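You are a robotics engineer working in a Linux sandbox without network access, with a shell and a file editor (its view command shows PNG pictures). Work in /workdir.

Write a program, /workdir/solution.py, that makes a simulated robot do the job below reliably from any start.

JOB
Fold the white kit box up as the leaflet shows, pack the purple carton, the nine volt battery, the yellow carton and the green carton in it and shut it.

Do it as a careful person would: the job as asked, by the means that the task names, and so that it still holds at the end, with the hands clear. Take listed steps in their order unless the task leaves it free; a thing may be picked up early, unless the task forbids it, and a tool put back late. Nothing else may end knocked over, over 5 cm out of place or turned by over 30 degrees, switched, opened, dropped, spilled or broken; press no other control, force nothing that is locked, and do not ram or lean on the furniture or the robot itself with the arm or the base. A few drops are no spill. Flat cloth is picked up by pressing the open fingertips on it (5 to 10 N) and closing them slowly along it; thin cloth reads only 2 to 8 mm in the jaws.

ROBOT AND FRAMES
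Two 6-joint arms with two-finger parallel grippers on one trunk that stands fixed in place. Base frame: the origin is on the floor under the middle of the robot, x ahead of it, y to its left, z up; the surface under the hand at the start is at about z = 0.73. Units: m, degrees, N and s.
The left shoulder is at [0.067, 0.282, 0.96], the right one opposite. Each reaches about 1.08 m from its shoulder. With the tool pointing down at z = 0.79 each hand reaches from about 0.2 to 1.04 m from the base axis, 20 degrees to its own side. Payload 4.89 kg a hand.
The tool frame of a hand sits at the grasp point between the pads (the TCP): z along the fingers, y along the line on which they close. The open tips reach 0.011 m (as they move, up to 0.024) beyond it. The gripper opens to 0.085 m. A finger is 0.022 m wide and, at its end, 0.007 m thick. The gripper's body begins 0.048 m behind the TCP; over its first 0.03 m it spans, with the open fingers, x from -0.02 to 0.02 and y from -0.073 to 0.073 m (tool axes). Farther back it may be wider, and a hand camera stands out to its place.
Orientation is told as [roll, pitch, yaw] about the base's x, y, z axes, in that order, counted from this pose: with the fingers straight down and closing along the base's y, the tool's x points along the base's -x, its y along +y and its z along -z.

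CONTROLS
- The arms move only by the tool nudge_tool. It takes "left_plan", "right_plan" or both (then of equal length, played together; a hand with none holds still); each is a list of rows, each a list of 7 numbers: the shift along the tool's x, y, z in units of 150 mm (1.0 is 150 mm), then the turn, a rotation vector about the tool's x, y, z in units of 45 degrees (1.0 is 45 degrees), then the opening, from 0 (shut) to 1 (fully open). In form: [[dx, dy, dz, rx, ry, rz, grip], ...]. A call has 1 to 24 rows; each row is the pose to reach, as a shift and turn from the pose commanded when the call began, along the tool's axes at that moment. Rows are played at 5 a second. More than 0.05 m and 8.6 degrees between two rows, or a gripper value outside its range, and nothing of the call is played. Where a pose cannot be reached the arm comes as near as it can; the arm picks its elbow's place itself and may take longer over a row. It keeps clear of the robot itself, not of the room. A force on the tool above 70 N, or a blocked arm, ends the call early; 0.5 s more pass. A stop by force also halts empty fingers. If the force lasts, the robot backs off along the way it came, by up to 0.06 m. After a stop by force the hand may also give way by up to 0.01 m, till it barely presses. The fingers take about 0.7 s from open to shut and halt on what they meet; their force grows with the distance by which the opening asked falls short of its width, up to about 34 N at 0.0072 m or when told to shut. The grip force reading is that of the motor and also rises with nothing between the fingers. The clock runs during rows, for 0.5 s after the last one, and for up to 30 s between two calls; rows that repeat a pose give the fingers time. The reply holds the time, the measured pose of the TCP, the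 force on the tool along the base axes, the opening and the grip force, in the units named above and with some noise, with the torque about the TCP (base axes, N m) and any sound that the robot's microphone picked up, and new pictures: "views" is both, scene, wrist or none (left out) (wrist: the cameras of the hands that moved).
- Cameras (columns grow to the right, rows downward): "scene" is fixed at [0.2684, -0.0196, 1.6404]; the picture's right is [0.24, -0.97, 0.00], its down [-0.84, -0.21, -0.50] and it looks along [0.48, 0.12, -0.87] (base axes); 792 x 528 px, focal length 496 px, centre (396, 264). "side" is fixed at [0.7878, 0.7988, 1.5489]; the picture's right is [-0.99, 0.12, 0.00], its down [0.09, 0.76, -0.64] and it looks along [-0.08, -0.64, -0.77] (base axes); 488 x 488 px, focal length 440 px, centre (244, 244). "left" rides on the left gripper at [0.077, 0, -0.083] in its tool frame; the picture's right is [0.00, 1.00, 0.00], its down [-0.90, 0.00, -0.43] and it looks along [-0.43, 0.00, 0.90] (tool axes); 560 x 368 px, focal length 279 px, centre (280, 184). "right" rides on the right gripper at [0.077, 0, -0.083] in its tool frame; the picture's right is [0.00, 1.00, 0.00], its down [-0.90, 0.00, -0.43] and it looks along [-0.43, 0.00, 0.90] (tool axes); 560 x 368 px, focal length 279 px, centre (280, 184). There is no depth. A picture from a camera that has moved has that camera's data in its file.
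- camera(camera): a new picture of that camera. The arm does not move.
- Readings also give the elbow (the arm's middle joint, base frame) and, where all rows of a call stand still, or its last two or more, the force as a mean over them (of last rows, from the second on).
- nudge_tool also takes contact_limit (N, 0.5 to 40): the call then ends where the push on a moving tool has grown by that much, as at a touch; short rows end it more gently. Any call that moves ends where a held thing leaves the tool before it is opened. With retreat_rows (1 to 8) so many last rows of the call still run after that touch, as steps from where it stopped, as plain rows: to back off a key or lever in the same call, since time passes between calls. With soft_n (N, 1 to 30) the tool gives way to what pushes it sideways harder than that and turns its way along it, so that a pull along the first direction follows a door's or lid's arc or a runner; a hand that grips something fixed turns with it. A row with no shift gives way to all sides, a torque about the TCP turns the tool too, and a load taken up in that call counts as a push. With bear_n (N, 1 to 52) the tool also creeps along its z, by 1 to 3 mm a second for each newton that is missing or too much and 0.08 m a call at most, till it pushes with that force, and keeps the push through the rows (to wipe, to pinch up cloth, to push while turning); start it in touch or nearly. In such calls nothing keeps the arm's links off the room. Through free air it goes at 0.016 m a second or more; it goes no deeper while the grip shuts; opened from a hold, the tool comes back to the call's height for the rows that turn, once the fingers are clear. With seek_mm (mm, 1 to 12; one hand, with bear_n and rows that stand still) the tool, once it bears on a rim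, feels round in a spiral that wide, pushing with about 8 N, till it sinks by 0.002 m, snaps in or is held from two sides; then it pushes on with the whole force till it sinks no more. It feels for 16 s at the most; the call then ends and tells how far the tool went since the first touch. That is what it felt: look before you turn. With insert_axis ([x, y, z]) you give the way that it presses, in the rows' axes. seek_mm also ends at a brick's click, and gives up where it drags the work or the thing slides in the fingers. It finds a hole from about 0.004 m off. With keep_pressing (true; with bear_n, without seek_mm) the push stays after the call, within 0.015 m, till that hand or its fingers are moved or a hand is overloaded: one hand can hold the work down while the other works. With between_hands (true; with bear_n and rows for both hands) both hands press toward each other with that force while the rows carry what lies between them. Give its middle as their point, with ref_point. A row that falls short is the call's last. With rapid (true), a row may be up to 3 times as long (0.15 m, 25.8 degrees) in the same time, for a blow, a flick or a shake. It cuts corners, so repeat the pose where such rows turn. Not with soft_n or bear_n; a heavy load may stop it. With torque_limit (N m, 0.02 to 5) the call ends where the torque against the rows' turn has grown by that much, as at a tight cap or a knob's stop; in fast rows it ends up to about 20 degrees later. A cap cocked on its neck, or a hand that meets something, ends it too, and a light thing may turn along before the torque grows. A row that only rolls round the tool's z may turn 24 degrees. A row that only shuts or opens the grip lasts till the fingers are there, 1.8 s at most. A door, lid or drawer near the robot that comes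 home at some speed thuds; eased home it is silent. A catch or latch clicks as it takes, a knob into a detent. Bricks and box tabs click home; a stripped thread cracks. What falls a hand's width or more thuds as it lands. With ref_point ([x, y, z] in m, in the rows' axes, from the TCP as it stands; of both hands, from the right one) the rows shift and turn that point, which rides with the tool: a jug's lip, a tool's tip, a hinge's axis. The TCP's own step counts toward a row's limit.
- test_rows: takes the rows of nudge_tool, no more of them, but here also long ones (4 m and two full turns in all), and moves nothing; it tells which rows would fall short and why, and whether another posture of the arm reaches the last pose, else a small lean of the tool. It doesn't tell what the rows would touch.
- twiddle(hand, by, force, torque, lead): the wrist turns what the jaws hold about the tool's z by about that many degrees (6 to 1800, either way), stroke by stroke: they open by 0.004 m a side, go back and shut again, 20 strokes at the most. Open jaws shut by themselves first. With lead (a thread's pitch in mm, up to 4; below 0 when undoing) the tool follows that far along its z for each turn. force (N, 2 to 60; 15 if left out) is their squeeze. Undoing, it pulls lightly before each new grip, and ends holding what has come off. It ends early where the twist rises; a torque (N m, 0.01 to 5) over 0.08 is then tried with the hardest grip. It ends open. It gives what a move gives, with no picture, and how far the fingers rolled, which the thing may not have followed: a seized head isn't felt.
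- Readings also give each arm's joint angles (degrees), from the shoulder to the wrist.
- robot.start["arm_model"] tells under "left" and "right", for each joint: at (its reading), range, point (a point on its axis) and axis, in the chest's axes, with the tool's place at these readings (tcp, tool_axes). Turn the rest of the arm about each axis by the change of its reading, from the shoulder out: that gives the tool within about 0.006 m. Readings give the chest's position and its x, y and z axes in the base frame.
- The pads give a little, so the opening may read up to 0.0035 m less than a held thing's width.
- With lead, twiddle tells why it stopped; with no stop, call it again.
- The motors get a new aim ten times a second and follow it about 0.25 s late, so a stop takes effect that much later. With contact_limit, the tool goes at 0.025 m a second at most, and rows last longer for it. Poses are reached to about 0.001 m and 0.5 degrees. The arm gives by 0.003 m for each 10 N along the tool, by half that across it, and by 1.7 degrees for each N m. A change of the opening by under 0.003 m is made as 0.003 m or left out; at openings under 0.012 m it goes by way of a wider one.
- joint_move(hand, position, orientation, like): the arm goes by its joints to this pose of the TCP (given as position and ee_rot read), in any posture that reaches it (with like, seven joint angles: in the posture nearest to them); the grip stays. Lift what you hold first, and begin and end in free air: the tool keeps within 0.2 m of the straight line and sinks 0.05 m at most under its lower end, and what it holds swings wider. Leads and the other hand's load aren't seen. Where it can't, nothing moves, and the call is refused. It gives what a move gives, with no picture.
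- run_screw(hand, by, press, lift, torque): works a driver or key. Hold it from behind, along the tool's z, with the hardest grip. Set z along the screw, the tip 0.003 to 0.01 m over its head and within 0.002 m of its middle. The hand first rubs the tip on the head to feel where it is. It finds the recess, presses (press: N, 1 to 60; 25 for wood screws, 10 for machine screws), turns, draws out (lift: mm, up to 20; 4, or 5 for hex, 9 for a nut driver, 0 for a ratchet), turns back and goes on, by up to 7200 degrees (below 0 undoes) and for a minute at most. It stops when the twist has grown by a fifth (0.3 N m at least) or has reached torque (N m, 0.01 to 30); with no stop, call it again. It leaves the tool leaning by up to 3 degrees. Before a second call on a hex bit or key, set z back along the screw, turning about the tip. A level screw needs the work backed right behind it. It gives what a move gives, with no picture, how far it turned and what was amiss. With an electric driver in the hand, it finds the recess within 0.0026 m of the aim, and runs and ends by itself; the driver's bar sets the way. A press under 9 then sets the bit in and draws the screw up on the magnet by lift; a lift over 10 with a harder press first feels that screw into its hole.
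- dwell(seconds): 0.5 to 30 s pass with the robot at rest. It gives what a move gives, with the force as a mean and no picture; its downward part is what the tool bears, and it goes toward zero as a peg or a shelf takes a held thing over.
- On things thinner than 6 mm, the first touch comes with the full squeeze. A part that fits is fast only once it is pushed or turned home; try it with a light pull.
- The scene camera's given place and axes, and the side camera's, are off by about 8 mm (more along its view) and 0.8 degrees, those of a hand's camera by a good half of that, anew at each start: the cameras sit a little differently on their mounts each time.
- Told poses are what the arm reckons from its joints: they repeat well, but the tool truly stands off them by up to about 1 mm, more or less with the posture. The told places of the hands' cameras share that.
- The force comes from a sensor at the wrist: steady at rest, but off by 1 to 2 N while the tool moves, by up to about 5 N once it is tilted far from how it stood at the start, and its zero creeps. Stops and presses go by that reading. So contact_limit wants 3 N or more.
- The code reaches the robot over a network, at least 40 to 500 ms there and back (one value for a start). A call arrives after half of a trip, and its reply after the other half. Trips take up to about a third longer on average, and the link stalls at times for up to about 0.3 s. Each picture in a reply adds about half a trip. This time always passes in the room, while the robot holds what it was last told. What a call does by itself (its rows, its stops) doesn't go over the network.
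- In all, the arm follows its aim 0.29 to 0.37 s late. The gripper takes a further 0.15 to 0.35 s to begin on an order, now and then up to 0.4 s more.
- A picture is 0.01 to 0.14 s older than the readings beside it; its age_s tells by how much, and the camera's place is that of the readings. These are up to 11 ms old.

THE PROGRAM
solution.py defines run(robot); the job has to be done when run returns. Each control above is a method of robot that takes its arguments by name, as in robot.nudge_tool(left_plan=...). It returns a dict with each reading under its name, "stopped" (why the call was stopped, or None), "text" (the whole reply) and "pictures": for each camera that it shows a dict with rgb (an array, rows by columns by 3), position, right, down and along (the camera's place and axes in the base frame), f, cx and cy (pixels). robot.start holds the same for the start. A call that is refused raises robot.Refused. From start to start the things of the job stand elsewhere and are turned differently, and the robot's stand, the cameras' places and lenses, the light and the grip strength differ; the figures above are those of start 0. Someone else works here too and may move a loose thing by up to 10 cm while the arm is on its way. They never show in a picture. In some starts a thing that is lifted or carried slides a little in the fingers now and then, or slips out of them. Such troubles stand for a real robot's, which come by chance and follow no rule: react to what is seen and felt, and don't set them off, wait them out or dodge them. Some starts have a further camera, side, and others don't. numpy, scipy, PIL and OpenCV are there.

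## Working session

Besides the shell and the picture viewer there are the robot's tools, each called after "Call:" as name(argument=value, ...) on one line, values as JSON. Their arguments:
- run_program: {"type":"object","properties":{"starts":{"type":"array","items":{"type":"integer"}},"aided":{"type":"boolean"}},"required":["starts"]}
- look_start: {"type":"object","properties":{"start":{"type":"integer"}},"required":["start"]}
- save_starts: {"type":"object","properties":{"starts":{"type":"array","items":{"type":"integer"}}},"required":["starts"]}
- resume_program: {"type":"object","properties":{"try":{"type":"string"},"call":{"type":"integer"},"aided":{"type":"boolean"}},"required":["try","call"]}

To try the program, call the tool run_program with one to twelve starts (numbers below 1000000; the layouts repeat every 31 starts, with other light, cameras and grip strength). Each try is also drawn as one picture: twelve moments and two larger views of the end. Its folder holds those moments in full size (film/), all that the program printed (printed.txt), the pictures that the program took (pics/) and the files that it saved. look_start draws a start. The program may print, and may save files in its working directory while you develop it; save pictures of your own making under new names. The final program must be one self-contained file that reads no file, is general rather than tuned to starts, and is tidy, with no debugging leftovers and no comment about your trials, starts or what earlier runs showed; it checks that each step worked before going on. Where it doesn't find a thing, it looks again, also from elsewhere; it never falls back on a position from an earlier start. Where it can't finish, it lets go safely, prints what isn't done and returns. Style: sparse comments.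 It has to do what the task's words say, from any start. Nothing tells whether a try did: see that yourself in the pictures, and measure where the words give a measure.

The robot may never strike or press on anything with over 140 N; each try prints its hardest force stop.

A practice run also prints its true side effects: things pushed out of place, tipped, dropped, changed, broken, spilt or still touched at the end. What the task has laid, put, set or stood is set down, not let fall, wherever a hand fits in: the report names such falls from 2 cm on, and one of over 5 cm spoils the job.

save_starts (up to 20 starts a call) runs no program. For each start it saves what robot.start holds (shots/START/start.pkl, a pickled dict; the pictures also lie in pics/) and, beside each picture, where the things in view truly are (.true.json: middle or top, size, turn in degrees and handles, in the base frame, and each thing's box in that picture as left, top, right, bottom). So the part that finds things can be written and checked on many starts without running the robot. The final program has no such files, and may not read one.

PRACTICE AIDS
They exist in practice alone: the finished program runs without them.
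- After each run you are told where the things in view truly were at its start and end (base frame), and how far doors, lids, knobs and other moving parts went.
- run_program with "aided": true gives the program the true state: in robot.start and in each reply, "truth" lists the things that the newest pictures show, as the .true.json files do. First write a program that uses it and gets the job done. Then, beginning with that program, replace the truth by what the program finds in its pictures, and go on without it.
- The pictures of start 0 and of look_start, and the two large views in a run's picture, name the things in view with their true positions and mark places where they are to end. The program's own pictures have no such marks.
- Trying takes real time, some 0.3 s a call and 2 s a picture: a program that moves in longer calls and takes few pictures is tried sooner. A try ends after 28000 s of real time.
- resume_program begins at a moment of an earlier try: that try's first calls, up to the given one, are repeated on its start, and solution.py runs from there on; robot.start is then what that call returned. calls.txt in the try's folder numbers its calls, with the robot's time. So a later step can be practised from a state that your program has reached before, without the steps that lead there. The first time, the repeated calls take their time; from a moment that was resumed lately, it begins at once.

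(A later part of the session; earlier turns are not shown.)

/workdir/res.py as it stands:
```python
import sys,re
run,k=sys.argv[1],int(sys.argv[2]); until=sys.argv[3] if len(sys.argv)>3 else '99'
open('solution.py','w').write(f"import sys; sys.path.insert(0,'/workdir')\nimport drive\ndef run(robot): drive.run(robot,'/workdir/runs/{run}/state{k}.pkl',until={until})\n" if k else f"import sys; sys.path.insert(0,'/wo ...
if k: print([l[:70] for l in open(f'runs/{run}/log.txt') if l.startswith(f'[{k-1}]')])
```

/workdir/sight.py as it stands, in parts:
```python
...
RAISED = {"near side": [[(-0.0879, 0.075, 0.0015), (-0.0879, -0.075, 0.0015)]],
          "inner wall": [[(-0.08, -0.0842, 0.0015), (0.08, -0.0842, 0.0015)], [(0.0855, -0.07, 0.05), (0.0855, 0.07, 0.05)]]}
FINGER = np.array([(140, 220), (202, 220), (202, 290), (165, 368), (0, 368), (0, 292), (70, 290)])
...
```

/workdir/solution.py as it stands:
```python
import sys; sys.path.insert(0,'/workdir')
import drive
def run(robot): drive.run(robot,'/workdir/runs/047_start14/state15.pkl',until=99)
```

```bash
cd /workdir; sed -n 340,680p job.py
```

```text
            over = goal - item.slide(self.view(hand), tip - height * Z, along, yaw) * along
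            a.go(hand, (np.append(over[:2], tip[2]),), step=0.005, laden=True)
            way = [(over + (height + 0.012) * Z,)]
            if low:
                a.go(hand, (over + (height - 0.004) * Z,), step=0.002, contact_limit=3, laden=True)
        item.pose, item.lift = np.append(goal[:2], yaw), goal[2] - TABLE
        placed = a.width(hand) > width - 0.0035
        self.release(hand, width + 0.008)
        return placed

    def park(self, item):
        """Moves the item to a spot from which it is easy to take."""
        a = self.arms
        for _ in range(4):
            hold = self.take(item)
            hand, taken = hold[0], self.taken(self.home)
            goal = self.parking(hand, item.foot, taken, [other.foot for other in self.items if other is not item])
            if goal is None:  # Leave it where the other hand can take it on.
                inward, y = self.table.inward, -0.08 * SIDE[hand]
                goal = np.array([(self.table.edge + 0.08 - y * inward[1]) / inward[0], y, TABLE])
            if self.set_down(item, goal, a.aim[hand][1], hold, TABLE + 0.05):
                a.arrive(hand, (None, None, OPEN))
                if self.spot(item, [self.view(hand)], close=True) and not self.in_the_way(item, taken):
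                    return self.rest(hand)
        raise Trouble(f"the {item.name} could not be put aside")


class Job(Bench):
    def hold(self, hand, stage):
        """Keeps the card pressed to the table under the open fingertips."""
        a, rot = self.arms, self.box.tool(stage.camera_side, stage.tilt)
        tip = self.box.at(*stage.spot, CARD + PAD * np.linalg.norm(rot[:2, 2]))
        a.arrive(hand, *a.route(hand, tip + 0.02 * Z, rot, stage.opening, TABLE + 0.1))
        if not a.touch(hand, -0.032 * Z, 5):
            raise Trouble("no card under the holding hand")
        self.bear(hand, 30)

    def bear(self, hand, force):
        # The arm gives more along the tool than across it; pressing this way keeps the tips from wandering.
        way = unit(-self.arms.aim[hand][1][2] * [1, 1, 2])
        self.arms.go(hand, settle=12, bear_n=force, keep_pressing=True, insert_axis=list(way))

    def fold(self, name):
        """One hand holds the card down while the other creases it."""
        a, stage = self.arms, STAGES[name]
        box = self.square()
        worker = casting(box, name)[1]
        self.hold(OTHER[worker], stage)
        held, agreement = self.refit([self.view(worker)])
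        if agreement > 0.75 and np.linalg.norm(held.o - box.o) > 0.005:
            raise Trouble("the box moved before it was held")
        if name.endswith(("side", "wing")):
            x, length, top = (HALF_X, SIDE_LENGTH, 166) if name.endswith("side") else (WING_X, WING_LENGTH, 170)
            if name.startswith("far"):
                self.fold_flat(worker, box.at(x, stage.point[1], CARD / 2), -box.x, length, top, -box.x)
            else:
                self.fold_overhanging(worker, box.at(-x, stage.point[1], CARD / 2), box.x, length, top)
        elif name.endswith("ears"):
            for across in 1, -1:
                self.turn_ear(worker, across, np.sign(stage.point[1]))
        elif name == "inner crease":
            # Creased first, this fold leads the roll, so that the tabs pass over the floor.
            self.hook(worker, box.at(-0.082, INNER_Y, CARD / 2), -box.y, 75)
        elif name == "front wall":
            self.hook(worker, box.at(-0.0835, -HALF_Y, CARD / 2), -box.y, 75)
        elif name == "inner wall":
            self.roll_over(worker, stage.point[0])
            self.latch(worker)
        elif name == "flap":
            # Only creased: its spring against the front wall is what keeps the lid shut.
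            self.fold_flat(worker, box.at(0, FLAP_Y, CARD / 2), -box.y, WING_LENGTH, 98, box.y)
        else:
            self.hook(worker, box.at(-HALF_X, HALF_Y, CARD / 2), box.y, 93)
            a.go(worker, (box.at(-0.17, 0.3, 0.1),))
        self.folded.append(name)
        self.rest(worker)
        self.let_go(OTHER[worker])

    def preload(self, hand, tip, out, push, free, force):
        """Steps the finger against an edge until it bears `force`; returns where it aims and where the edge is."""
        a = self.arms
        for _ in range(7):
            a.go(hand, (tip(out),), settle=2)
            felt = (free - a.force(hand)) @ push
            if felt > force - 1.5:
                return out, (tip(0) - a.tip(hand)) @ push
            out -= np.clip((force - felt) / 3600, 0.001, 0.004 if felt > 2 else 0.003)
        raise Trouble("the card's edge was not felt")

    def prise(self, hand, hinge, push, length, rot, preload=17, angle=38):
        """Presses on a flat panel's edge and takes it up by friction, so that it stays ajar."""
        a = self.arms

        def tip(out, z):
            return hinge * [1, 1, 0] - push * (out + PAD) + z * Z

        def arc(t):
            return tip(edge - length * (1 - np.cos(t)) - (edge - out) * (1 - 0.7 * np.sin(t)), floor + length * np.sin(t))

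        a.arrive(hand, *a.route(hand, tip(length + 0.007, TABLE + 0.02), rot, 0.0, TABLE + 0.09))
        free = a.force(hand)
        touched = a.touch(hand, -0.026 * Z)
        floor = a.aim[hand][0][2]
        if not touched or abs(floor - TABLE) > 0.0027:
            raise Trouble("no bare table beside the card")
        out, edge = self.preload(hand, lambda out: tip(out, floor - 0.0003), length - 0.001, push, free, preload)
        a.go(hand, *[(arc(t),) for t in np.radians(np.linspace(4, angle, 9))], step=0.006, settle=2)
        a.go(hand, (tip(edge + 0.003, floor + length * np.sin(np.radians(angle))),), (tip(edge + 0.005, floor + 0.0008),),
             step=0.012)
        return floor, edge, free

    def overfold(self, hand, hinge, push, length, top, camera_side, leans):
        """Takes a raised panel on to `top` degrees, so that it springs back to about upright."""
        a = self.arms

        def pose(angle):
            t, rot = np.radians(angle), tool(camera_side, -push * np.interp(angle, [90, 150], leans))
            back = (hinge + (length - 0.0115) * (Z * np.sin(t) - push * np.cos(t))
                    - CARD / 2 * (push * np.sin(t) + Z * np.cos(t)))
            return back - rot[:, 0] * np.sign(rot[:, 0] @ push) * PAD, rot

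        a.go(hand, pose(90), settle=2, step=0.006)
        loaded = a.force(hand)
        a.go(hand, *map(pose, np.linspace(90, top, int((top - 90) / 6) + 2)), settle=3, step=0.006)
        if top > 120:
            self.robot.dwell(seconds=7)
        a.go(hand, *map(pose, np.linspace(top, 75, int((top - 75) / 9) + 2)), (hinge - push * 0.055 + Z * (length + 0.01),),
             settle=3)
        if (a.force(hand) - loaded) @ push < 1.2:
            raise Trouble("the panel did not come up")

    def fold_flat(self, hand, hinge, push, length, top, camera_side):
        a = self.arms
        floor, edge, free = self.prise(hand, hinge, push, length, tool(camera_side))

        def tip(out, z):
            return hinge * [1, 1, 0] - push * (out + PAD) + z * Z

        _, edge = self.preload(hand, lambda out: tip(out, floor + 0.0008), edge - 0.002, push, free, 10)
        slip = length * np.cos(np.radians(15)) + 0.0005 - edge
        a.go(hand, *[(tip((length - 0.002) * np.cos(t) + 0.0015 * np.sin(t) - slip, floor + length * np.sin(t) - 0.009),)
                     for t in np.radians(np.arange(20, 75, 10))], step=0.005)
        self.overfold(hand, hinge + push * np.clip(slip, -0.003, 0.003), push, length, top, camera_side, (0, 10))

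    def fold_overhanging(self, hand, hinge, push, length, top):
        a, way = self.arms, []
        for angle in range(0, 81, 10):
            t, rot = np.radians(angle), tool(-push, -push * (40 - angle * 0.22))
            corner = hinge + length * (Z * np.sin(t) - push * np.cos(t)) - CARD / 2 * (push * np.sin(t) + Z * np.cos(t))
            way.append((corner + 0.011 * rot[:, 2] + PAD * rot[:, 0], rot))
        under, rot = way[0][0] - 0.006 * Z, way[0][1]
        a.arrive(hand, *a.route(hand, under - 0.022 * push, rot, 0.0, TABLE + 0.075))
        a.go(hand, (under,), *way, step=0.006)
        self.overfold(hand, hinge, push, length, top, -push, (22, 20))

    def turn_ear(self, hand, across, along):
        a, box = self.arms, self.box
        inward, outward = -across * box.x, along * box.y
        pivot, top = box.at(across * HALF_X, along * EAR_Y, 0.016), 165 if along > 0 else 153

        def tip(angle):
            t = np.radians(angle)
            gap = CARD / 2 + PAD * abs(np.cos(t)) + 0.007 * abs(np.sin(t))
            return pivot + 0.038 * (outward * np.cos(t) + inward * np.sin(t)) - gap * (inward * np.cos(t) - outward * np.sin(t))

        a.arrive(hand, *a.route(hand, tip(-62), box.tool(), 0.0, TABLE + 0.085))
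        a.go(hand, *[(tip(t),) for t in np.linspace(-50, top, 18)], settle=2)
        if along > 0:
            self.robot.dwell(seconds=7)
        a.go(hand, *[(tip(t),) for t in np.linspace(top, 55, 7)], (tip(55) + 0.07 * Z,))

    def hook(self, hand, hinge, along, top):
        """Gets a finger under a panel where it overhangs the table and turns it up to `top` degrees."""
        a, box = self.arms, self.box
        rot = box.tool(lean=(-50, 0))

        def tip(angle):
            t = np.radians(angle)
            normal = Z * np.cos(t) - along * np.sin(t)
            edge = hinge + 0.035 * (along * np.cos(t) + Z * np.sin(t)) - CARD / 2 * normal
            push = unit(box.x * np.cos(t) + np.tan(np.radians(50)) * normal)
            return (edge - push * (PAD * abs(push @ rot[:, 0]) + 0.007 * abs(push @ rot[:, 1]))
                    + min(0.011 + angle / 5000, 0.016) * rot[:, 2])

        under = tip(0) - 0.005 * Z
        a.arrive(hand, *a.route(hand, under - 0.026 * box.x, rot, 0.0, TABLE + 0.075))
        a.go(hand, (under,), *[(tip(t),) for t in np.linspace(0, top, 18)], settle=2)
        self.robot.dwell(seconds=10 if top > 90 else 2)
        a.go(hand, *[(tip(t),) for t in np.linspace(top - 3, 0.3 * top, 7)], (tip(0.3 * top) - 0.05 * box.x,))

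    def roll_over(self, hand, x):
        """One finger backs the front wall while the other rolls the inner wall over it; then both pinch it shut."""
        a, box = self.arms, self.box

        def pose(out, height, lean, width):
            rot = box.tool(lean=(0.4 * lean - 22, -lean))
            return box.at(x, -HALF_Y - out, height) + rot[:, 1] * np.sign(rot[:, 1] @ box.y) * width / 2, rot, width

        a.arrive(hand, *a.route(hand, *pose(0.1, 0.025, 55, 0.04), TABLE + 0.07))
        for path in ([(0.055, 0.023, 55, 0.04), (0.04, 0.027, 55, 0.04), (0.02, 0.033, 55, 0.042), (0.001, 0.037, 55, 0.046)],
                     [(0.001, 0.035, 38, 0.048), (0.001, 0.031, 23, 0.047), (0.001, 0.027, 13, 0.039), (0.001, 0.024, 8, 0.029)],
                     [(0.001, 0.023, 4, 0.019), (0.001, 0.024, 2, 0.014)], [(-0.0032, 0.026, 0, 0.0)]):
            a.go(hand, *[pose(*point) for point in path], step=0.005, turn=4, settle=3, check=False)

    def latch(self, hand):
        """The other hand presses on the pinched wall till its tabs are home; this one then feels if it stays upright."""
        a, box, other = self.arms, self.box, OTHER[hand]
        rot, top = box.tool((0, 1), (0, 20)), box.at(0.055, -0.0775, 0.061)
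        self.let_go(other)
        a.arrive(other, (top + 0.03 * Z, rot, 0.0), (top,), step=0.015)
        self.bear(other, 40)
        a.shift(hand, -0.016 * Z, step=0.004, settle=3, check=False)
        a.grip(hand, 0.03, check=False)
        self.bear(other, 25)
        a.sync(other)
        a.arrive(other, (top + 0.02 * Z,), (box.at(0, 0.1, 0.1),), step=0.02, check=False)
        a.arrive(hand, (a.aim[hand][0] + 0.08 * Z,), (box.at(0, -0.145, 0.08), box.tool(), 0.0), (box.at(0, -0.145, 0.042),))
        free = a.force(hand)
        a.go(hand, (box.at(0, -0.096, 0.042),), step=0.008, settle=3)
        leaning = (free - a.force(hand)) @ box.y > 1.0
        a.go(hand, (box.at(0, -0.145, 0.042),))
        if leaning:
            raise Trouble("the inner wall did not latch")

    def pack(self, item):
        a = self.arms
        for _ in range(5):
            box = self.square()
            x, y = SLOTS[self.items.index(item)]
            slot = np.array([x * SIDE[box.back], y, CARD])
            _, _, rot, width = self.approach(item)
            if width > item.size[1] or rot[2, 2] > -0.999:
                self.park(item)
                continue
            hold = self.take(item)
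            placed = self.set_down(item, box.place(slot), box.tool(), hold, self.headroom(hold[0]))
            a.arrive(hold[0], (None, None, OPEN))
            if placed and self.spot(item, [self.view(hold[0])], close=True):
                if np.abs(box.local(item.foot) - slot)[:2].max() < 0.007:
                    return
        raise Trouble(f"the {item.name} would not go into its place")

    def shut(self):
        """The back hand lays the lid over while the front hand stops the box and then tucks the flap in."""
        a, box = self.arms, self.square()
        front, back = box.front, box.back

        def tucking(y, z, lean=0):
            rot = box.tool((0, -1), (0, -lean))
            return box.at(0, y, z) + PAD * rot[:, 0], rot, 0.07

        def behind(angle, along, ahead=0.0, tilt=38):
            wall, lid = np.radians([min(angle, 90), angle])
            rot = box.tool((0, 1), (0, tilt))
            point = box.at(0, HALF_Y + WALL * np.cos(wall) + along * np.cos(lid) + CARD / 2 * np.sin(lid) - ahead,
                           CARD / 2 + WALL * np.sin(wall) + along * np.sin(lid) - CARD / 2 * np.cos(lid))
            return point + PAD * rot[:, 0], rot, 0.07

        def on_lid(slope, along=0.052):
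            return behind(180 - slope, along, 0.001, np.clip(slope - 5, 20, 38))

        a.arrive(front, *a.route(front, *tucking(-0.097, 0.044, 35), TABLE + 0.1))
        a.go(front, tucking(-0.0835, 0.044, 35), settle=2)
        tip, rot, width = behind(35, 0.018)
        a.arrive(back, (tip + 0.2 * box.y + 0.04 * Z, rot, width), (tip + 0.16 * box.y,), (tip + 0.02 * box.y,))
        a.go(back, *[behind(angle, 0.018) for angle in np.linspace(35, 90, 12)], step=0.006, settle=2)
        a.go(back, *[on_lid(slope, np.interp(slope, [21, 60], [0.052, 0.018])) for slope in np.linspace(85, 21, 14)],
             step=0.004, settle=2)
        a.arrive(front, tucking(-0.118, 0.044, 35), tucking(-0.118, 0.076), step=0.012)
        a.go(front, tucking(-0.1, 0.076), tucking(-0.087, 0.063), tucking(-0.078, 0.058), tucking(-0.0705, 0.0555),
             step=0.004, settle=2)
        a.go(back, *map(on_lid, (19, 16, 13, 11, 9, 7, 5, 3)), step=0.002, settle=2, check=False)
        a.go(front, tucking(-0.1, 0.06), step=0.005, settle=2)
        a.go(back, on_lid(3), on_lid(0), settle=2, check=False)
        a.arrive(front, tucking(-0.1, 0.09), tucking(-0.05, 0.078, 15))
        a.go(front, tucking(-0.05, 0.049, 15), step=0.002, settle=2, contact_limit=12)
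        self.robot.dwell(seconds=5)
        a.arrive(back, (a.aim[back][0] + 0.1 * Z + 0.05 * box.y,), step=0.015, check=False)
        a.go(front, (a.aim[front][0] + 0.006 * Z,), step=0.002)
        a.go(front, (a.aim[front][0] + 0.05 * Z - 0.08 * box.y,), step=0.01)
        box = self.locate()
        if not is_shut(self.view(front), box):
            raise Trouble("the lid did not stay down")

    def withdraw(self):
        """Sets down what is carried and draws both hands back the way their fingers point."""
        a = self.arms
        a.sync(*HANDS)
        if self.carrier:
            a.shift(self.carrier, (TABLE - a.aim[self.carrier][0][2]) * Z, step=0.005, contact_limit=4, check=False)
            self.release(self.carrier, min(OPEN, a.width(self.carrier) + 0.012))
        for hand in sorted(HANDS, key=lambda hand: a.force(hand)[2]):
            tip, rot, _ = a.aim[hand]
            if tip[2] < TABLE + 0.1:
                a.arrive(hand, (tip - 0.03 * rot[:, 2],), (tip - 0.03 * rot[:, 2] + 0.08 * Z,), step=0.015, check=False)

    def stand_for_lid(self):
        self.home = best_shift(self.home)[1]

    def stand_for_packing(self):
        self.home = self.home.moved(0.03, 0)

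    def steps(self):
        yield "find the box and the things to pack", self.survey
        yield "choose where to fold", self.choose_home
        for name in STAGES:
            if name == LID_STAGES[0]:
                yield "bring the lid within reach", self.stand_for_lid
            yield f"fold the {name}", lambda name=name: self.fold(name)
        yield "slide the box wholly onto the table", self.stand_for_packing
        for item in self.items:
            yield f"pack the {item.name}", lambda item=item: self.pack(item)
        yield "shut the box", self.shut

    def attempt(self, name, step):
        for _ in range(3):
            try:
                step()
                return True
            except Trouble as trouble:
                print(f"Trying to {name}: {trouble}.")
            try:
                self.withdraw()
            except Trouble as trouble:
                print(f"Drawing back: {trouble}.")
        return False


def run(robot):
    job = Job(robot)
    steps = list(job.steps())
    for done, step in enumerate(steps):
        if not job.attempt(*step):
            print("Not done: " + "; ".join(name for name, _ in steps[done:]) + ".")
            return
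    print("The box is folded, packed and shut.")
```

```bash
cd /workdir; sed -i 's/(-0.08, -0.0842, 0.0015), (0.08, -0.0842, 0.0015)/(-0.08, -0.082, 0.0015), (0.08, -0.082, 0.0015)/' sight.py; grep -n '"inner wall": \[\[' sight.py; python res.py x 0; cat solution.py; nproc; free -g; df -h /workdir
```

```text
22:          "inner wall": [[(-0.08, -0.082, 0.0015), (0.08, -0.082, 0.0015)], [(0.0855, -0.07, 0.05), (0.0855, 0.07, 0.05)]]}
import sys; sys.path.insert(0,'/workdir')
import drive
def run(robot): drive.run(robot,until=99)
2
               total        used        free      shared  buff/cache   available
Mem:               3           0           3           0           0           3
Swap:              0           0           0
Filesystem      Size  Used Avail Use% Mounted on
/dev/vda        252G  2.9G   79G   4% /
```

Call:
run_program(starts=[0,3,20,21,26,11], aided=true)

```text
start 0: the program ran to its end; ended at 440 s after 167 calls; force stops 0; side effects: none; picture: runs/050_start0/film.png
truly, at the start (base frame, m): white kit box middle [0.7, 0.089, 0.731], turned -20.0 degrees; purple carton middle [1.065, 0.3, 0.738], turned -26.0 degrees; white kit box inside top [0.7, 0.09, 0.733], turned -20.0 degrees; nine volt battery middle [0.978, 0.432, 0.739], turned 94.0 degrees; yellow carton middle [0.737, -0.233, 0.74], turned -55.0 degrees; green carton middle [0.497, -0.038, 0.739], turned 97.0 degrees; white kit box inner wall middle [0.645, -0.062, 0.731], turned to -0.0 degrees (shut 90.0, open 0.0); white kit box wall top middle [0.654, -0.036, 0.731], turned to -0.0 degrees (shut 90.0, open 0.0); white kit box front wall middle [0.664, -0.011, 0.731], turned to -0.0 degrees (shut 90.0, open 0.0); white kit box right front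 ear middle [0.767, -0.05, 0.731], turned to -0.0 degrees (shut 90.0, open 0.0); white kit box left back ear middle [0.632, 0.225, 0.731], turned to 0.0 degrees (shut 90.0, open 0.0); white kit box left lid wing middle [0.677, 0.32, 0.731], turned to 0.0 degrees (shut 90.0, open 0.0); white kit box left front ear middle [0.559, 0.025, 0.731], turned to -0.0 degrees (shut 90.0, open 0.0); white kit box left side middle [0.596, 0.127, 0.731], turned to 0.0 degrees (shut 90.0, open 0.0); white kit box back wall middle [0.736, 0.188, 0.731], turned to -0.0 degrees (shut 90.0, open 0.0); white kit box lid middle [0.77, 0.283, 0.731], turned to -0.0 degrees (shut 90.0, open 0.0)
truly, at the end (base frame, m): white kit box middle [0.611, 0.113, 0.732], turned -45.0 degrees; purple carton middle [1.065, 0.3, 0.738], turned -26.0 degrees; white kit box inside top [0.612, 0.114, 0.733], turned -45.0 degrees; nine volt battery middle [0.978, 0.432, 0.739], turned 94.0 degrees; yellow carton middle [0.737, -0.233, 0.74], turned -55.0 degrees; green carton middle [0.492, -0.127, 0.739], turned 98.0 degrees; white kit box left front ear middle [0.511, 0.096, 0.756], turned to 80.6 degrees (shut 90.0, open 0.0); white kit box right front ear middle [0.593, 0.013, 0.756], turned to 79.7 degrees (shut 90.0, open 0.0); white kit box wall top middle [0.516, 0.019, 0.732], turned to 0.2 degrees (shut 90.0, open 0.0); white kit box front wall middle [0.536, 0.038, 0.732], turned to -0.0 degrees (shut 90.0, open 0.0); white kit box inner wall middle [0.497, 0.0, 0.732], turned to 0.3 degrees (shut 90.0, open 0.0); white kit box left side middle [0.549, 0.175, 0.756], turned to 88.2 degrees (shut 90.0, open 0.0); white kit box right side middle [0.672, 0.051, 0.756], turned to 88.2 degrees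 (shut 90.0, open 0.0); white kit box left back ear middle [0.621, 0.208, 0.756], turned to 97.9 degrees (shut 90.0, open 0.0); white kit box right back ear middle [0.707, 0.123, 0.756], turned to 96.7 degrees (shut 90.0, open 0.0); white kit box back wall middle [0.686, 0.187, 0.732], turned to 0.0 degrees (shut 90.0, open 0.0)
truly, parts that move: white kit box inner wall turns from 90 (shut) to 0 (open) degrees: -0 at the start, -0 to 0.4 on the way, 0.3 at the end; white kit box wall top turns from 90 (shut) to 0 (open) degrees: -0 at the start, -0 to 1 on the way, 0.2 at the end; white kit box front wall turns from 90 (shut) to 0 (open) degrees: -0 at the start, -1 to -0 on the way, -0 at the end; white kit box right front ear turns from 90 (shut) to 0 (open) degrees: -0 at the start, -68.5 to 151 on the way, 79.7 at the end; white kit box left back ear turns from 90 (shut) to 0 (open) degrees: 0 at the start, -71 to 164.7 on the way, 97.9 at the end; white kit box left lid wing turns from 90 (shut) to 0 (open) degrees: 0 at the start, 0 to 0 on the way, 0 at the end; white kit box left front ear turns from 90 (shut) to 0 (open) degrees: -0 at the start, -71 to 152.2 on the way, 80.6 at the end; white kit box left side turns from 90 (shut) to 0 (open) degrees: 0 at the start, 0 to 158.4 on the way, 88.2 at the end
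ended at step 6 False

start 3: the program ran to its end; ended at 1043 s after 432 calls; force stops 1, the hardest at 70 N; side effects: none; picture: runs/050_start3/film.png
truly, at the start (base frame, m): white kit box middle [0.826, 0.022, 0.731], turned 141.0 degrees; purple carton middle [0.813, 0.401, 0.738], turned -69.0 degrees; white kit box inside top [0.825, 0.021, 0.733], turned 141.0 degrees; nine volt battery middle [0.74, 0.323, 0.739], turned 7.0 degrees; yellow carton middle [0.656, -0.321, 0.74], turned -145.0 degrees; green carton middle [0.833, -0.289, 0.739], turned -161.0 degrees; white kit box lid flap middle [0.635, -0.211, 0.731], turned to 0.0 degrees (shut 90.0, open 0.0); white kit box right lid wing middle [0.616, -0.076, 0.731], turned to 0.0 degrees (shut 90.0, open 0.0); white kit box lid middle [0.696, -0.137, 0.731], turned to 0.0 degrees (shut 90.0, open 0.0); white kit box right front ear middle [0.809, 0.176, 0.731], turned to -0.0 degrees (shut 90.0, open 0.0); white kit box right back ear middle [0.674, 0.011, 0.731], turned to 0.0 degrees (shut 90.0, open 0.0); white kit box right side middle [0.741, 0.093, 0.731], turned to 0.0 degrees (shut 90.0, open 0.0); white kit box left lid wing middle [0.772, -0.203, 0.731], turned to 0.0 degrees (shut 90.0, open 0.0); white kit box back wall middle [0.76, -0.059, 0.731], turned to -0.0 degrees (shut 90.0, open 0.0)
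truly, at the end (base frame, m): white kit box middle [0.68, 0.091, 0.731], turned 180.0 degrees; purple carton middle [0.716, 0.066, 0.741], turned -1.0 degrees; white kit box inside top [0.68, 0.089, 0.733], turned 180.0 degrees; nine volt battery middle [0.716, 0.124, 0.742], turned 0.0 degrees; yellow carton middle [0.644, 0.121, 0.743], turned 180.0 degrees; green carton middle [0.644, 0.063, 0.742], turned 179.0 degrees; white kit box wall top middle [0.68, 0.169, 0.779], turned to 92.9 degrees (shut 90.0, open 0.0); white kit box right front ear middle [0.623, 0.169, 0.756], turned to 89.6 degrees (shut 90.0, open 0.0); white kit box front wall middle [0.68, 0.173, 0.756], turned to 89.4 degrees (shut 90.0, open 0.0); white kit box inner wall middle [0.68, 0.166, 0.756], turned to 86.3 degrees (shut 90.0, open 0.0); white kit box lid flap middle [0.68, 0.161, 0.753], turned to 85.7 degrees (shut 90.0, open 0.0); white kit box left front ear middle [0.738, 0.169, 0.756], turned to 89.6 degrees (shut 90.0, open 0.0); white kit box right side middle [0.594, 0.091, 0.756], turned to 89.9 degrees (shut 90.0, open 0.0); white kit box lid middle [0.68, 0.085, 0.776], turned to 94.1 degrees (shut 90.0, open 0.0); white kit box right lid wing middle [0.6, 0.087, 0.758], turned to 95.5 degrees (shut 90.0, open 0.0); white kit box left lid wing middle [0.76, 0.087, 0.758], turned to 97.8 degrees (shut 90.0, open 0.0)
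truly, parts that move: white kit box lid flap turns from 90 (shut) to 0 (open) degrees: 0 at the start, 0 to 103.6 on the way, 85.7 at the end; white kit box right lid wing turns from 90 (shut) to 0 (open) degrees: 0 at the start, 0 to 160.6 on the way, 95.5 at the end; white kit box lid turns from 90 (shut) to 0 (open) degrees: 0 at the start, -0.5 to 94.1 on the way, 94.1 at the end; white kit box right front ear turns from 90 (shut) to 0 (open) degrees: -0 at the start, -70.5 to 151.4 on the way, 89.6 at the end; white kit box right back ear turns from 90 (shut) to 0 (open) degrees: 0 at the start, -70.5 to 163.8 on the way, 96.4 at the end; white kit box right side turns from 90 (shut) to 0 (open) degrees: 0 at the start, 0 to 158.3 on the way, 89.9 at the end; white kit box left lid wing turns from 90 (shut) to 0 (open) degrees: 0 at the start, 0 to 164.6 on the way, 97.8 at the end; white kit box back wall turns from 90 (shut) to 0 (open) degrees: -0 at the start, -1.7 to 91.3 on the way, 88.4 at the end
ended at step 19 True

start 20: the program ran to its end; ended at 871 s after 312 calls; force stops 0; side effects: none; picture: runs/050_start20/film.png
truly, at the start (base frame, m): white kit box middle [0.858, 0.061, 0.731], turned 142.0 degrees; purple carton middle [0.775, 0.343, 0.738], turned -167.0 degrees; white kit box inside top [0.857, 0.06, 0.733], turned 142.0 degrees; nine volt battery middle [0.889, 0.403, 0.739], turned -66.0 degrees; yellow carton middle [0.794, -0.268, 0.74], turned 132.0 degrees; green carton middle [0.905, -0.279, 0.739], turned 68.0 degrees; white kit box lid flap middle [0.672, -0.177, 0.731], turned to 0.0 degrees (shut 90.0, open 0.0); white kit box left lid wing middle [0.809, -0.165, 0.731], turned to 0.0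 degrees (shut 90.0, open 0.0); white kit box lid middle [0.731, -0.101, 0.731], turned to -0.0 degrees (shut 90.0, open 0.0); white kit box right lid wing middle [0.65, -0.042, 0.731], turned to 0.0 degrees (shut 90.0, open 0.0); white kit box left back ear middle [0.881, -0.089, 0.731], turned to 0.0 degrees (shut 90.0, open 0.0); white kit box back wall middle [0.793, -0.022, 0.731], turned to -0.0 degrees (shut 90.0, open 0.0); white kit box right back ear middle [0.706, 0.047, 0.731], turned to 0.0 degrees (shut 90.0, open 0.0)
truly, at the end (base frame, m): white kit box middle [0.755, 0.059, 0.732], turned -180.0 degrees; purple carton middle [0.785, 0.369, 0.738], turned -167.0 degrees; white kit box inside top [0.755, 0.057, 0.733], turned -180.0 degrees; nine volt battery middle [0.889, 0.403, 0.739], turned -66.0 degrees; yellow carton middle [0.942, 0.309, 0.74], turned 132.0 degrees; green carton middle [0.905, -0.279, 0.739], turned 68.0 degrees; white kit box left lid wing middle [0.836, -0.15, 0.75], turned to 99.4 degrees (shut 90.0, open 0.0); white kit box right lid wing middle [0.656, -0.151, 0.731], turned to -0.3 degrees (shut 90.0, open 0.0); white kit box lid middle [0.757, -0.147, 0.731], turned to 0.0 degrees (shut 90.0, open 0.0); white kit box lid flap middle [0.757, -0.243, 0.732], turned to 0.1 degrees (shut 90.0, open 0.0); white kit box right back ear middle [0.696, -0.017, 0.756], turned to 95.8 degrees (shut 90.0, open 0.0); white kit box back wall middle [0.756, -0.047, 0.732], turned to -0.0 degrees (shut 90.0, open 0.0); white kit box left back ear middle [0.815, -0.015, 0.755], turned to 97.1 degrees (shut 90.0, open 0.0); white kit box right side middle [0.668, 0.058, 0.756], turned to 89.8 degrees (shut 90.0, open 0.0); white kit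 box left side middle [0.841, 0.06, 0.756], turned to 90.0 degrees (shut 90.0, open 0.0); white kit box right front ear middle [0.697, 0.137, 0.756], turned to 89.6 degrees (shut 90.0, open 0.0)
truly, parts that move: white kit box lid flap turns from 90 (shut) to 0 (open) degrees: 0 at the start, 0 to 0.1 on the way, 0.1 at the end; white kit box left lid wing turns from 90 (shut) to 0 (open) degrees: 0 at the start, 0 to 166.6 on the way, 99.4 at the end; white kit box lid turns from 90 (shut) to 0 (open) degrees: -0 at the start, -0 to 0.1 on the way, 0 at the end; white kit box right lid wing turns from 90 (shut) to 0 (open) degrees: 0 at the start, -0.4 to 0 on the way, -0.3 at the end; white kit box left back ear turns from 90 (shut) to 0 (open) degrees: 0 at the start, -70.1 to 163.6 on the way, 97.1 at the end; white kit box back wall turns from 90 (shut) to 0 (open) degrees: -0 at the start, -2.1 to 0.2 on the way, -0 at the end; white kit box right back ear turns from 90 (shut) to 0 (open) degrees: 0 at the start, -70.7 to 162 on the way, 95.8 at the end; white kit box right side turns from 90 (shut) to 0 (open) degrees: 0 at the start, -0.1 to 158.3 on the way, 89.8 at the end
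ended at step 11 False

start 21: the program ran to its end; ended at 1353 s after 582 calls; force stops 0; side effects: none; picture: runs/050_start21/film.png
truly, at the start (base frame, m): white kit box middle [0.788, -0.074, 0.731], turned -28.0 degrees; purple carton middle [0.677, 0.273, 0.738], turned 147.0 degrees; white kit box inside top [0.789, -0.073, 0.733], turned -28.0 degrees; nine volt battery middle [0.974, 0.29, 0.739], turned 41.0 degrees; yellow carton middle [0.62, -0.043, 0.74], turned -93.0 degrees; green carton middle [0.903, -0.363, 0.739], turned 118.0 degrees; white kit box inner wall middle [0.714, -0.216, 0.731], turned to 0.0 degrees (shut 90.0, open 0.0); white kit box left lid wing middle [0.797, 0.158, 0.731], turned to 0.0 degrees (shut 90.0, open 0.0); white kit box wall top middle [0.726, -0.192, 0.731], turned to -0.0 degrees (shut 90.0, open 0.0); white kit box left front ear middle [0.641, -0.118, 0.731], turned to -0.0 degrees (shut 90.0, open 0.0); white kit box front wall middle [0.739, -0.168, 0.731], turned to -0.0 degrees (shut 90.0, open 0.0); white kit box left back ear middle [0.74, 0.07, 0.731], turned to 0.0 degrees (shut 90.0, open 0.0); white kit box right front ear middle [0.836, -0.221, 0.731], turned to -0.0 degrees (shut 90.0, open 0.0); white kit box lid flap middle [0.929, 0.193, 0.731], turned to 0.0 degrees (shut 90.0, open 0.0); white kit box lid middle [0.884, 0.108, 0.731], turned to 0.0 degrees (shut 90.0, open 0.0); white kit box left side middle [0.69, -0.023, 0.731], turned to -0.0 degrees (shut 90.0, open 0.0)
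truly, at the end (base frame, m): white kit box middle [0.681, -0.059, 0.731], turned 0.0 degrees; purple carton middle [0.644, -0.033, 0.741], turned 180.0 degrees; white kit box inside top [0.681, -0.057, 0.733], turned 0.0 degrees; nine volt battery middle [0.639, -0.093, 0.742], turned 0.0 degrees; yellow carton middle [0.729, -0.328, 0.74], turned -94.0 degrees; green carton middle [0.903, -0.363, 0.739], turned 118.0 degrees; white kit box lid flap middle [0.682, 0.177, 0.88], turned to 51.1 degrees (shut 90.0, open 0.0); white kit box left lid wing middle [0.602, 0.109, 0.828], turned to 96.0 degrees (shut 90.0, open 0.0); white kit box lid middle [0.682, 0.119, 0.812], turned to -0.6 degrees (shut 90.0, open 0.0); white kit box wall top middle [0.681, -0.137, 0.779], turned to 93.2 degrees (shut 90.0, open 0.0); white kit box right lid wing middle [0.761, 0.109, 0.828], turned to 98.5 degrees (shut 90.0, open 0.0); white kit box left front ear middle [0.623, -0.137, 0.756], turned to 89.6 degrees (shut 90.0, open 0.0); white kit box front wall middle [0.681, -0.14, 0.756], turned to 89.4 degrees (shut 90.0, open 0.0); white kit box inner wall middle [0.681, -0.133, 0.755], turned to 86.0 degrees (shut 90.0, open 0.0); white kit box right front ear middle [0.738, -0.137, 0.756], turned to 89.6 degrees (shut 90.0, open 0.0); white kit box left side middle [0.594, -0.058, 0.756], turned to 89.9 degrees (shut 90.0, open 0.0)
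truly, parts that move: white kit box inner wall turns from 90 (shut) to 0 (open) degrees: 0 at the start, 0 to 125.8 on the way, 86 at the end; white kit box left lid wing turns from 90 (shut) to 0 (open) degrees: 0 at the start, 0 to 161.3 on the way, 96 at the end; white kit box wall top turns from 90 (shut) to 0 (open) degrees: -0 at the start, -0 to 95.2 on the way, 93.2 at the end; white kit box left front ear turns from 90 (shut) to 0 (open) degrees: -0 at the start, -69.5 to 150.6 on the way, 89.6 at the end; white kit box front wall turns from 90 (shut) to 0 (open) degrees: -0 at the start, -1.1 to 90.6 on the way, 89.4 at the end; white kit box left back ear turns from 90 (shut) to 0 (open) degrees: 0 at the start, -69.5 to 161.7 on the way, 95.9 at the end; white kit box right front ear turns from 90 (shut) to 0 (open) degrees: -0 at the start, -70.3 to 152.5 on the way, 89.6 at the end; white kit box lid flap turns from 90 (shut) to 0 (open) degrees: 0 at the start, 0 to 96.6 on the way, 51.1 at the end
ended at step 17 False

start 26: the program ran to its end; ended at 1381 s after 587 calls; force stops 0; side effects: none; picture: runs/050_start26/film.png
truly, at the start (base frame, m): white kit box middle [0.759, -0.169, 0.731], turned -42.0 degrees; purple carton middle [0.706, 0.333, 0.738], turned -49.0 degrees; white kit box inside top [0.761, -0.168, 0.733], turned -42.0 degrees; nine volt battery middle [0.71, 0.107, 0.739], turned -88.0 degrees; yellow carton middle [0.711, -0.421, 0.74], turned 60.0 degrees; green carton middle [0.903, -0.381, 0.739], turned -70.0 degrees; white kit box inner wall middle [0.652, -0.288, 0.731], turned to 0.0 degrees (shut 90.0, open 0.0); white kit box wall top middle [0.67, -0.268, 0.731], turned to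 -0.0 degrees (shut 90.0, open 0.0); white kit box left front ear middle [0.605, -0.175, 0.731], turned to -0.0 degrees (shut 90.0, open 0.0); white kit box front wall middle [0.688, -0.248, 0.731], turned to -0.0 degrees (shut 90.0, open 0.0); white kit box left back ear middle [0.748, -0.017, 0.731], turned to 0.0 degrees (shut 90.0, open 0.0); white kit box left side middle [0.677, -0.095, 0.731], turned to 0.0 degrees (shut 90.0, open 0.0); white kit box right front ear middle [0.769, -0.323, 0.731], turned to -0.0 degrees (shut 90.0, open 0.0); white kit box left lid wing middle [0.826, 0.053, 0.731], turned to 0.0 degrees (shut 90.0, open 0.0)
truly, at the end (base frame, m): white kit box middle [0.68, -0.103, 0.731], turned 0.0 degrees; purple carton middle [0.673, -0.04, 0.758], turned -22.0 degrees; white kit box inside top [0.68, -0.102, 0.733], turned 0.0 degrees; nine volt battery middle [0.642, -0.092, 0.742], turned 0.0 degrees; yellow carton middle [0.724, -0.087, 0.743], turned -8.0 degrees; green carton middle [0.715, -0.036, 0.779], turned 0.0 degrees; white kit box right back ear middle [0.739, -0.028, 0.755], turned to 96.6 degrees (shut 90.0, open 0.0); white kit box right side middle [0.766, -0.103, 0.756], turned to 91.6 degrees (shut 90.0, open 0.0); white kit box back wall middle [0.68, -0.001, 0.745], turned to 32.8 degrees (shut 90.0, open 0.0); white kit box right lid wing middle [0.759, 0.077, 0.815], turned to 99.3 degrees (shut 90.0, open 0.0); white kit box wall top middle [0.681, -0.182, 0.779], turned to 93.2 degrees (shut 90.0, open 0.0); white kit box left back ear middle [0.621, -0.026, 0.755], turned to 91.4 degrees (shut 90.0, open 0.0); white kit box right front ear middle [0.737, -0.182, 0.755], turned to 89.6 degrees (shut 90.0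, open 0.0); white kit box inner wall middle [0.68, -0.178, 0.755], turned to 86.0 degrees (shut 90.0, open 0.0); white kit box lid middle [0.68, 0.084, 0.798], turned to -1.1 degrees (shut 90.0, open 0.0); white kit box front wall middle [0.681, -0.185, 0.756], turned to 89.4 degrees (shut 90.0, open 0.0)
truly, parts that move: white kit box inner wall turns from 90 (shut) to 0 (open) degrees: 0 at the start, 0 to 126.9 on the way, 86 at the end; white kit box wall top turns from 90 (shut) to 0 (open) degrees: -0 at the start, -0 to 95.2 on the way, 93.2 at the end; white kit box left front ear turns from 90 (shut) to 0 (open) degrees: -0 at the start, -69.5 to 156 on the way, 89.6 at the end; white kit box front wall turns from 90 (shut) to 0 (open) degrees: -0 at the start, -1.3 to 90.6 on the way, 89.4 at the end; white kit box left back ear turns from 90 (shut) to 0 (open) degrees: 0 at the start, -69.4 to 163.3 on the way, 91.4 at the end; white kit box left side turns from 90 (shut) to 0 (open) degrees: 0 at the start, 0 to 158 on the way, 91.6 at the end; white kit box right front ear turns from 90 (shut) to 0 (open) degrees: -0 at the start, -69.4 to 151.4 on the way, 89.6 at the end; white kit box left lid wing turns from 90 (shut) to 0 (open) degrees: 0 at the start, 0 to 161 on the way, 95.8 at the end
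ended at step 18 False

start 11: the program ran to its end; ended at 1285 s after 506 calls; force stops 1, the hardest at 70 N; side effects: none; picture: runs/050_start11/film.png
truly, at the start (base frame, m): white kit box middle [0.819, -0.097, 0.731], turned 21.0 degrees; purple carton middle [0.844, 0.336, 0.738], turned -102.0 degrees; white kit box inside top [0.819, -0.096, 0.733], turned 21.0 degrees; nine volt battery middle [0.898, 0.196, 0.739], turned -154.0 degrees; yellow carton middle [0.657, -0.139, 0.74], turned 111.0 degrees; green carton middle [0.979, -0.339, 0.739], turned -20.0 degrees; white kit box left front ear middle [0.754, -0.237, 0.731], turned to -0.0 degrees (shut 90.0, open 0.0); white kit box lid flap middle [0.713, 0.185, 0.731], turned to 0.0 degrees (shut 90.0, open 0.0); white kit box inner wall middle [0.876, -0.247, 0.731], turned to 0.0 degrees (shut 90.0, open 0.0); white kit box wall top middle [0.867, -0.222, 0.731], turned to -0.0 degrees (shut 90.0, open 0.0); white kit box front wall middle [0.857, -0.196, 0.731], turned to -0.0 degrees (shut 90.0, open 0.0); white kit box left side middle [0.716, -0.136, 0.731], turned to 0.0 degrees (shut 90.0, open 0.0); white kit box lid middle [0.747, 0.096, 0.731], turned to 0.0 degrees (shut 90.0, open 0.0); white kit box left lid wing middle [0.652, 0.063, 0.731], turned to 0.0 degrees (shut 90.0, open 0.0); white kit box right lid wing middle [0.84, 0.134, 0.731], turned to 0.0 degrees (shut 90.0, open 0.0); white kit box right front ear middle [0.961, -0.159, 0.731], turned to -0.0 degrees (shut 90.0, open 0.0)
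truly, at the end (base frame, m): white kit box middle [0.68, -0.059, 0.731], turned 0.0 degrees; purple carton middle [0.644, -0.034, 0.741], turned 0.0 degrees; white kit box inside top [0.68, -0.058, 0.733], turned 0.0 degrees; nine volt battery middle [0.638, -0.094, 0.742], turned -180.0 degrees; yellow carton middle [0.708, -0.093, 0.751], turned -2.0 degrees; green carton middle [0.979, -0.339, 0.739], turned -20.0 degrees; white kit box wall top middle [0.68, -0.138, 0.779], turned to 93.2 degrees (shut 90.0, open 0.0); white kit box right front ear middle [0.737, -0.138, 0.756], turned to 89.6 degrees (shut 90.0, open 0.0); white kit box inner wall middle [0.68, -0.134, 0.755], turned to 85.9 degrees (shut 90.0, open 0.0); white kit box front wall middle [0.68, -0.141, 0.756], turned to 89.4 degrees (shut 90.0, open 0.0); white kit box right side middle [0.766, -0.059, 0.756], turned to 89.8 degrees (shut 90.0, open 0.0); white kit box lid flap middle [0.68, 0.173, 0.883], turned to 51.3 degrees (shut 90.0, open 0.0); white kit box left front ear middle [0.623, -0.138, 0.755], turned to 89.6 degrees (shut 90.0, open 0.0); white kit box right back ear middle [0.74, 0.015, 0.756], turned to 98.4 degrees (shut 90.0, open 0.0); white kit box left side middle [0.593, -0.059, 0.756], turned to 90.1 degrees (shut 90.0, open 0.0); white kit box left back ear middle [0.62, 0.016, 0.755], turned to 97.2 degrees (shut 90.0, open 0.0)
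truly, parts that move: white kit box left front ear turns from 90 (shut) to 0 (open) degrees: -0 at the start, -69.2 to 151.6 on the way, 89.6 at the end; white kit box lid flap turns from 90 (shut) to 0 (open) degrees: 0 at the start, 0 to 96.1 on the way, 51.3 at the end; white kit box inner wall turns from 90 (shut) to 0 (open) degrees: 0 at the start, 0 to 124.6 on the way, 85.9 at the end; white kit box wall top turns from 90 (shut) to 0 (open) degrees: -0 at the start, -0 to 95.2 on the way, 93.2 at the end; white kit box front wall turns from 90 (shut) to 0 (open) degrees: -0 at the start, -1.3 to 90.6 on the way, 89.4 at the end; white kit box left side turns from 90 (shut) to 0 (open) degrees: 0 at the start, 0 to 157.9 on the way, 90.1 at the end; white kit box lid turns from 90 (shut) to 0 (open) degrees: 0 at the start, -0.3 to 0.2 on the way, -0.3 at the end; white kit box left lid wing turns from 90 (shut) to 0 (open) degrees: 0 at the start, 0 to 160.3 on the way, 95.5 at the end
ended at step 17 False
```

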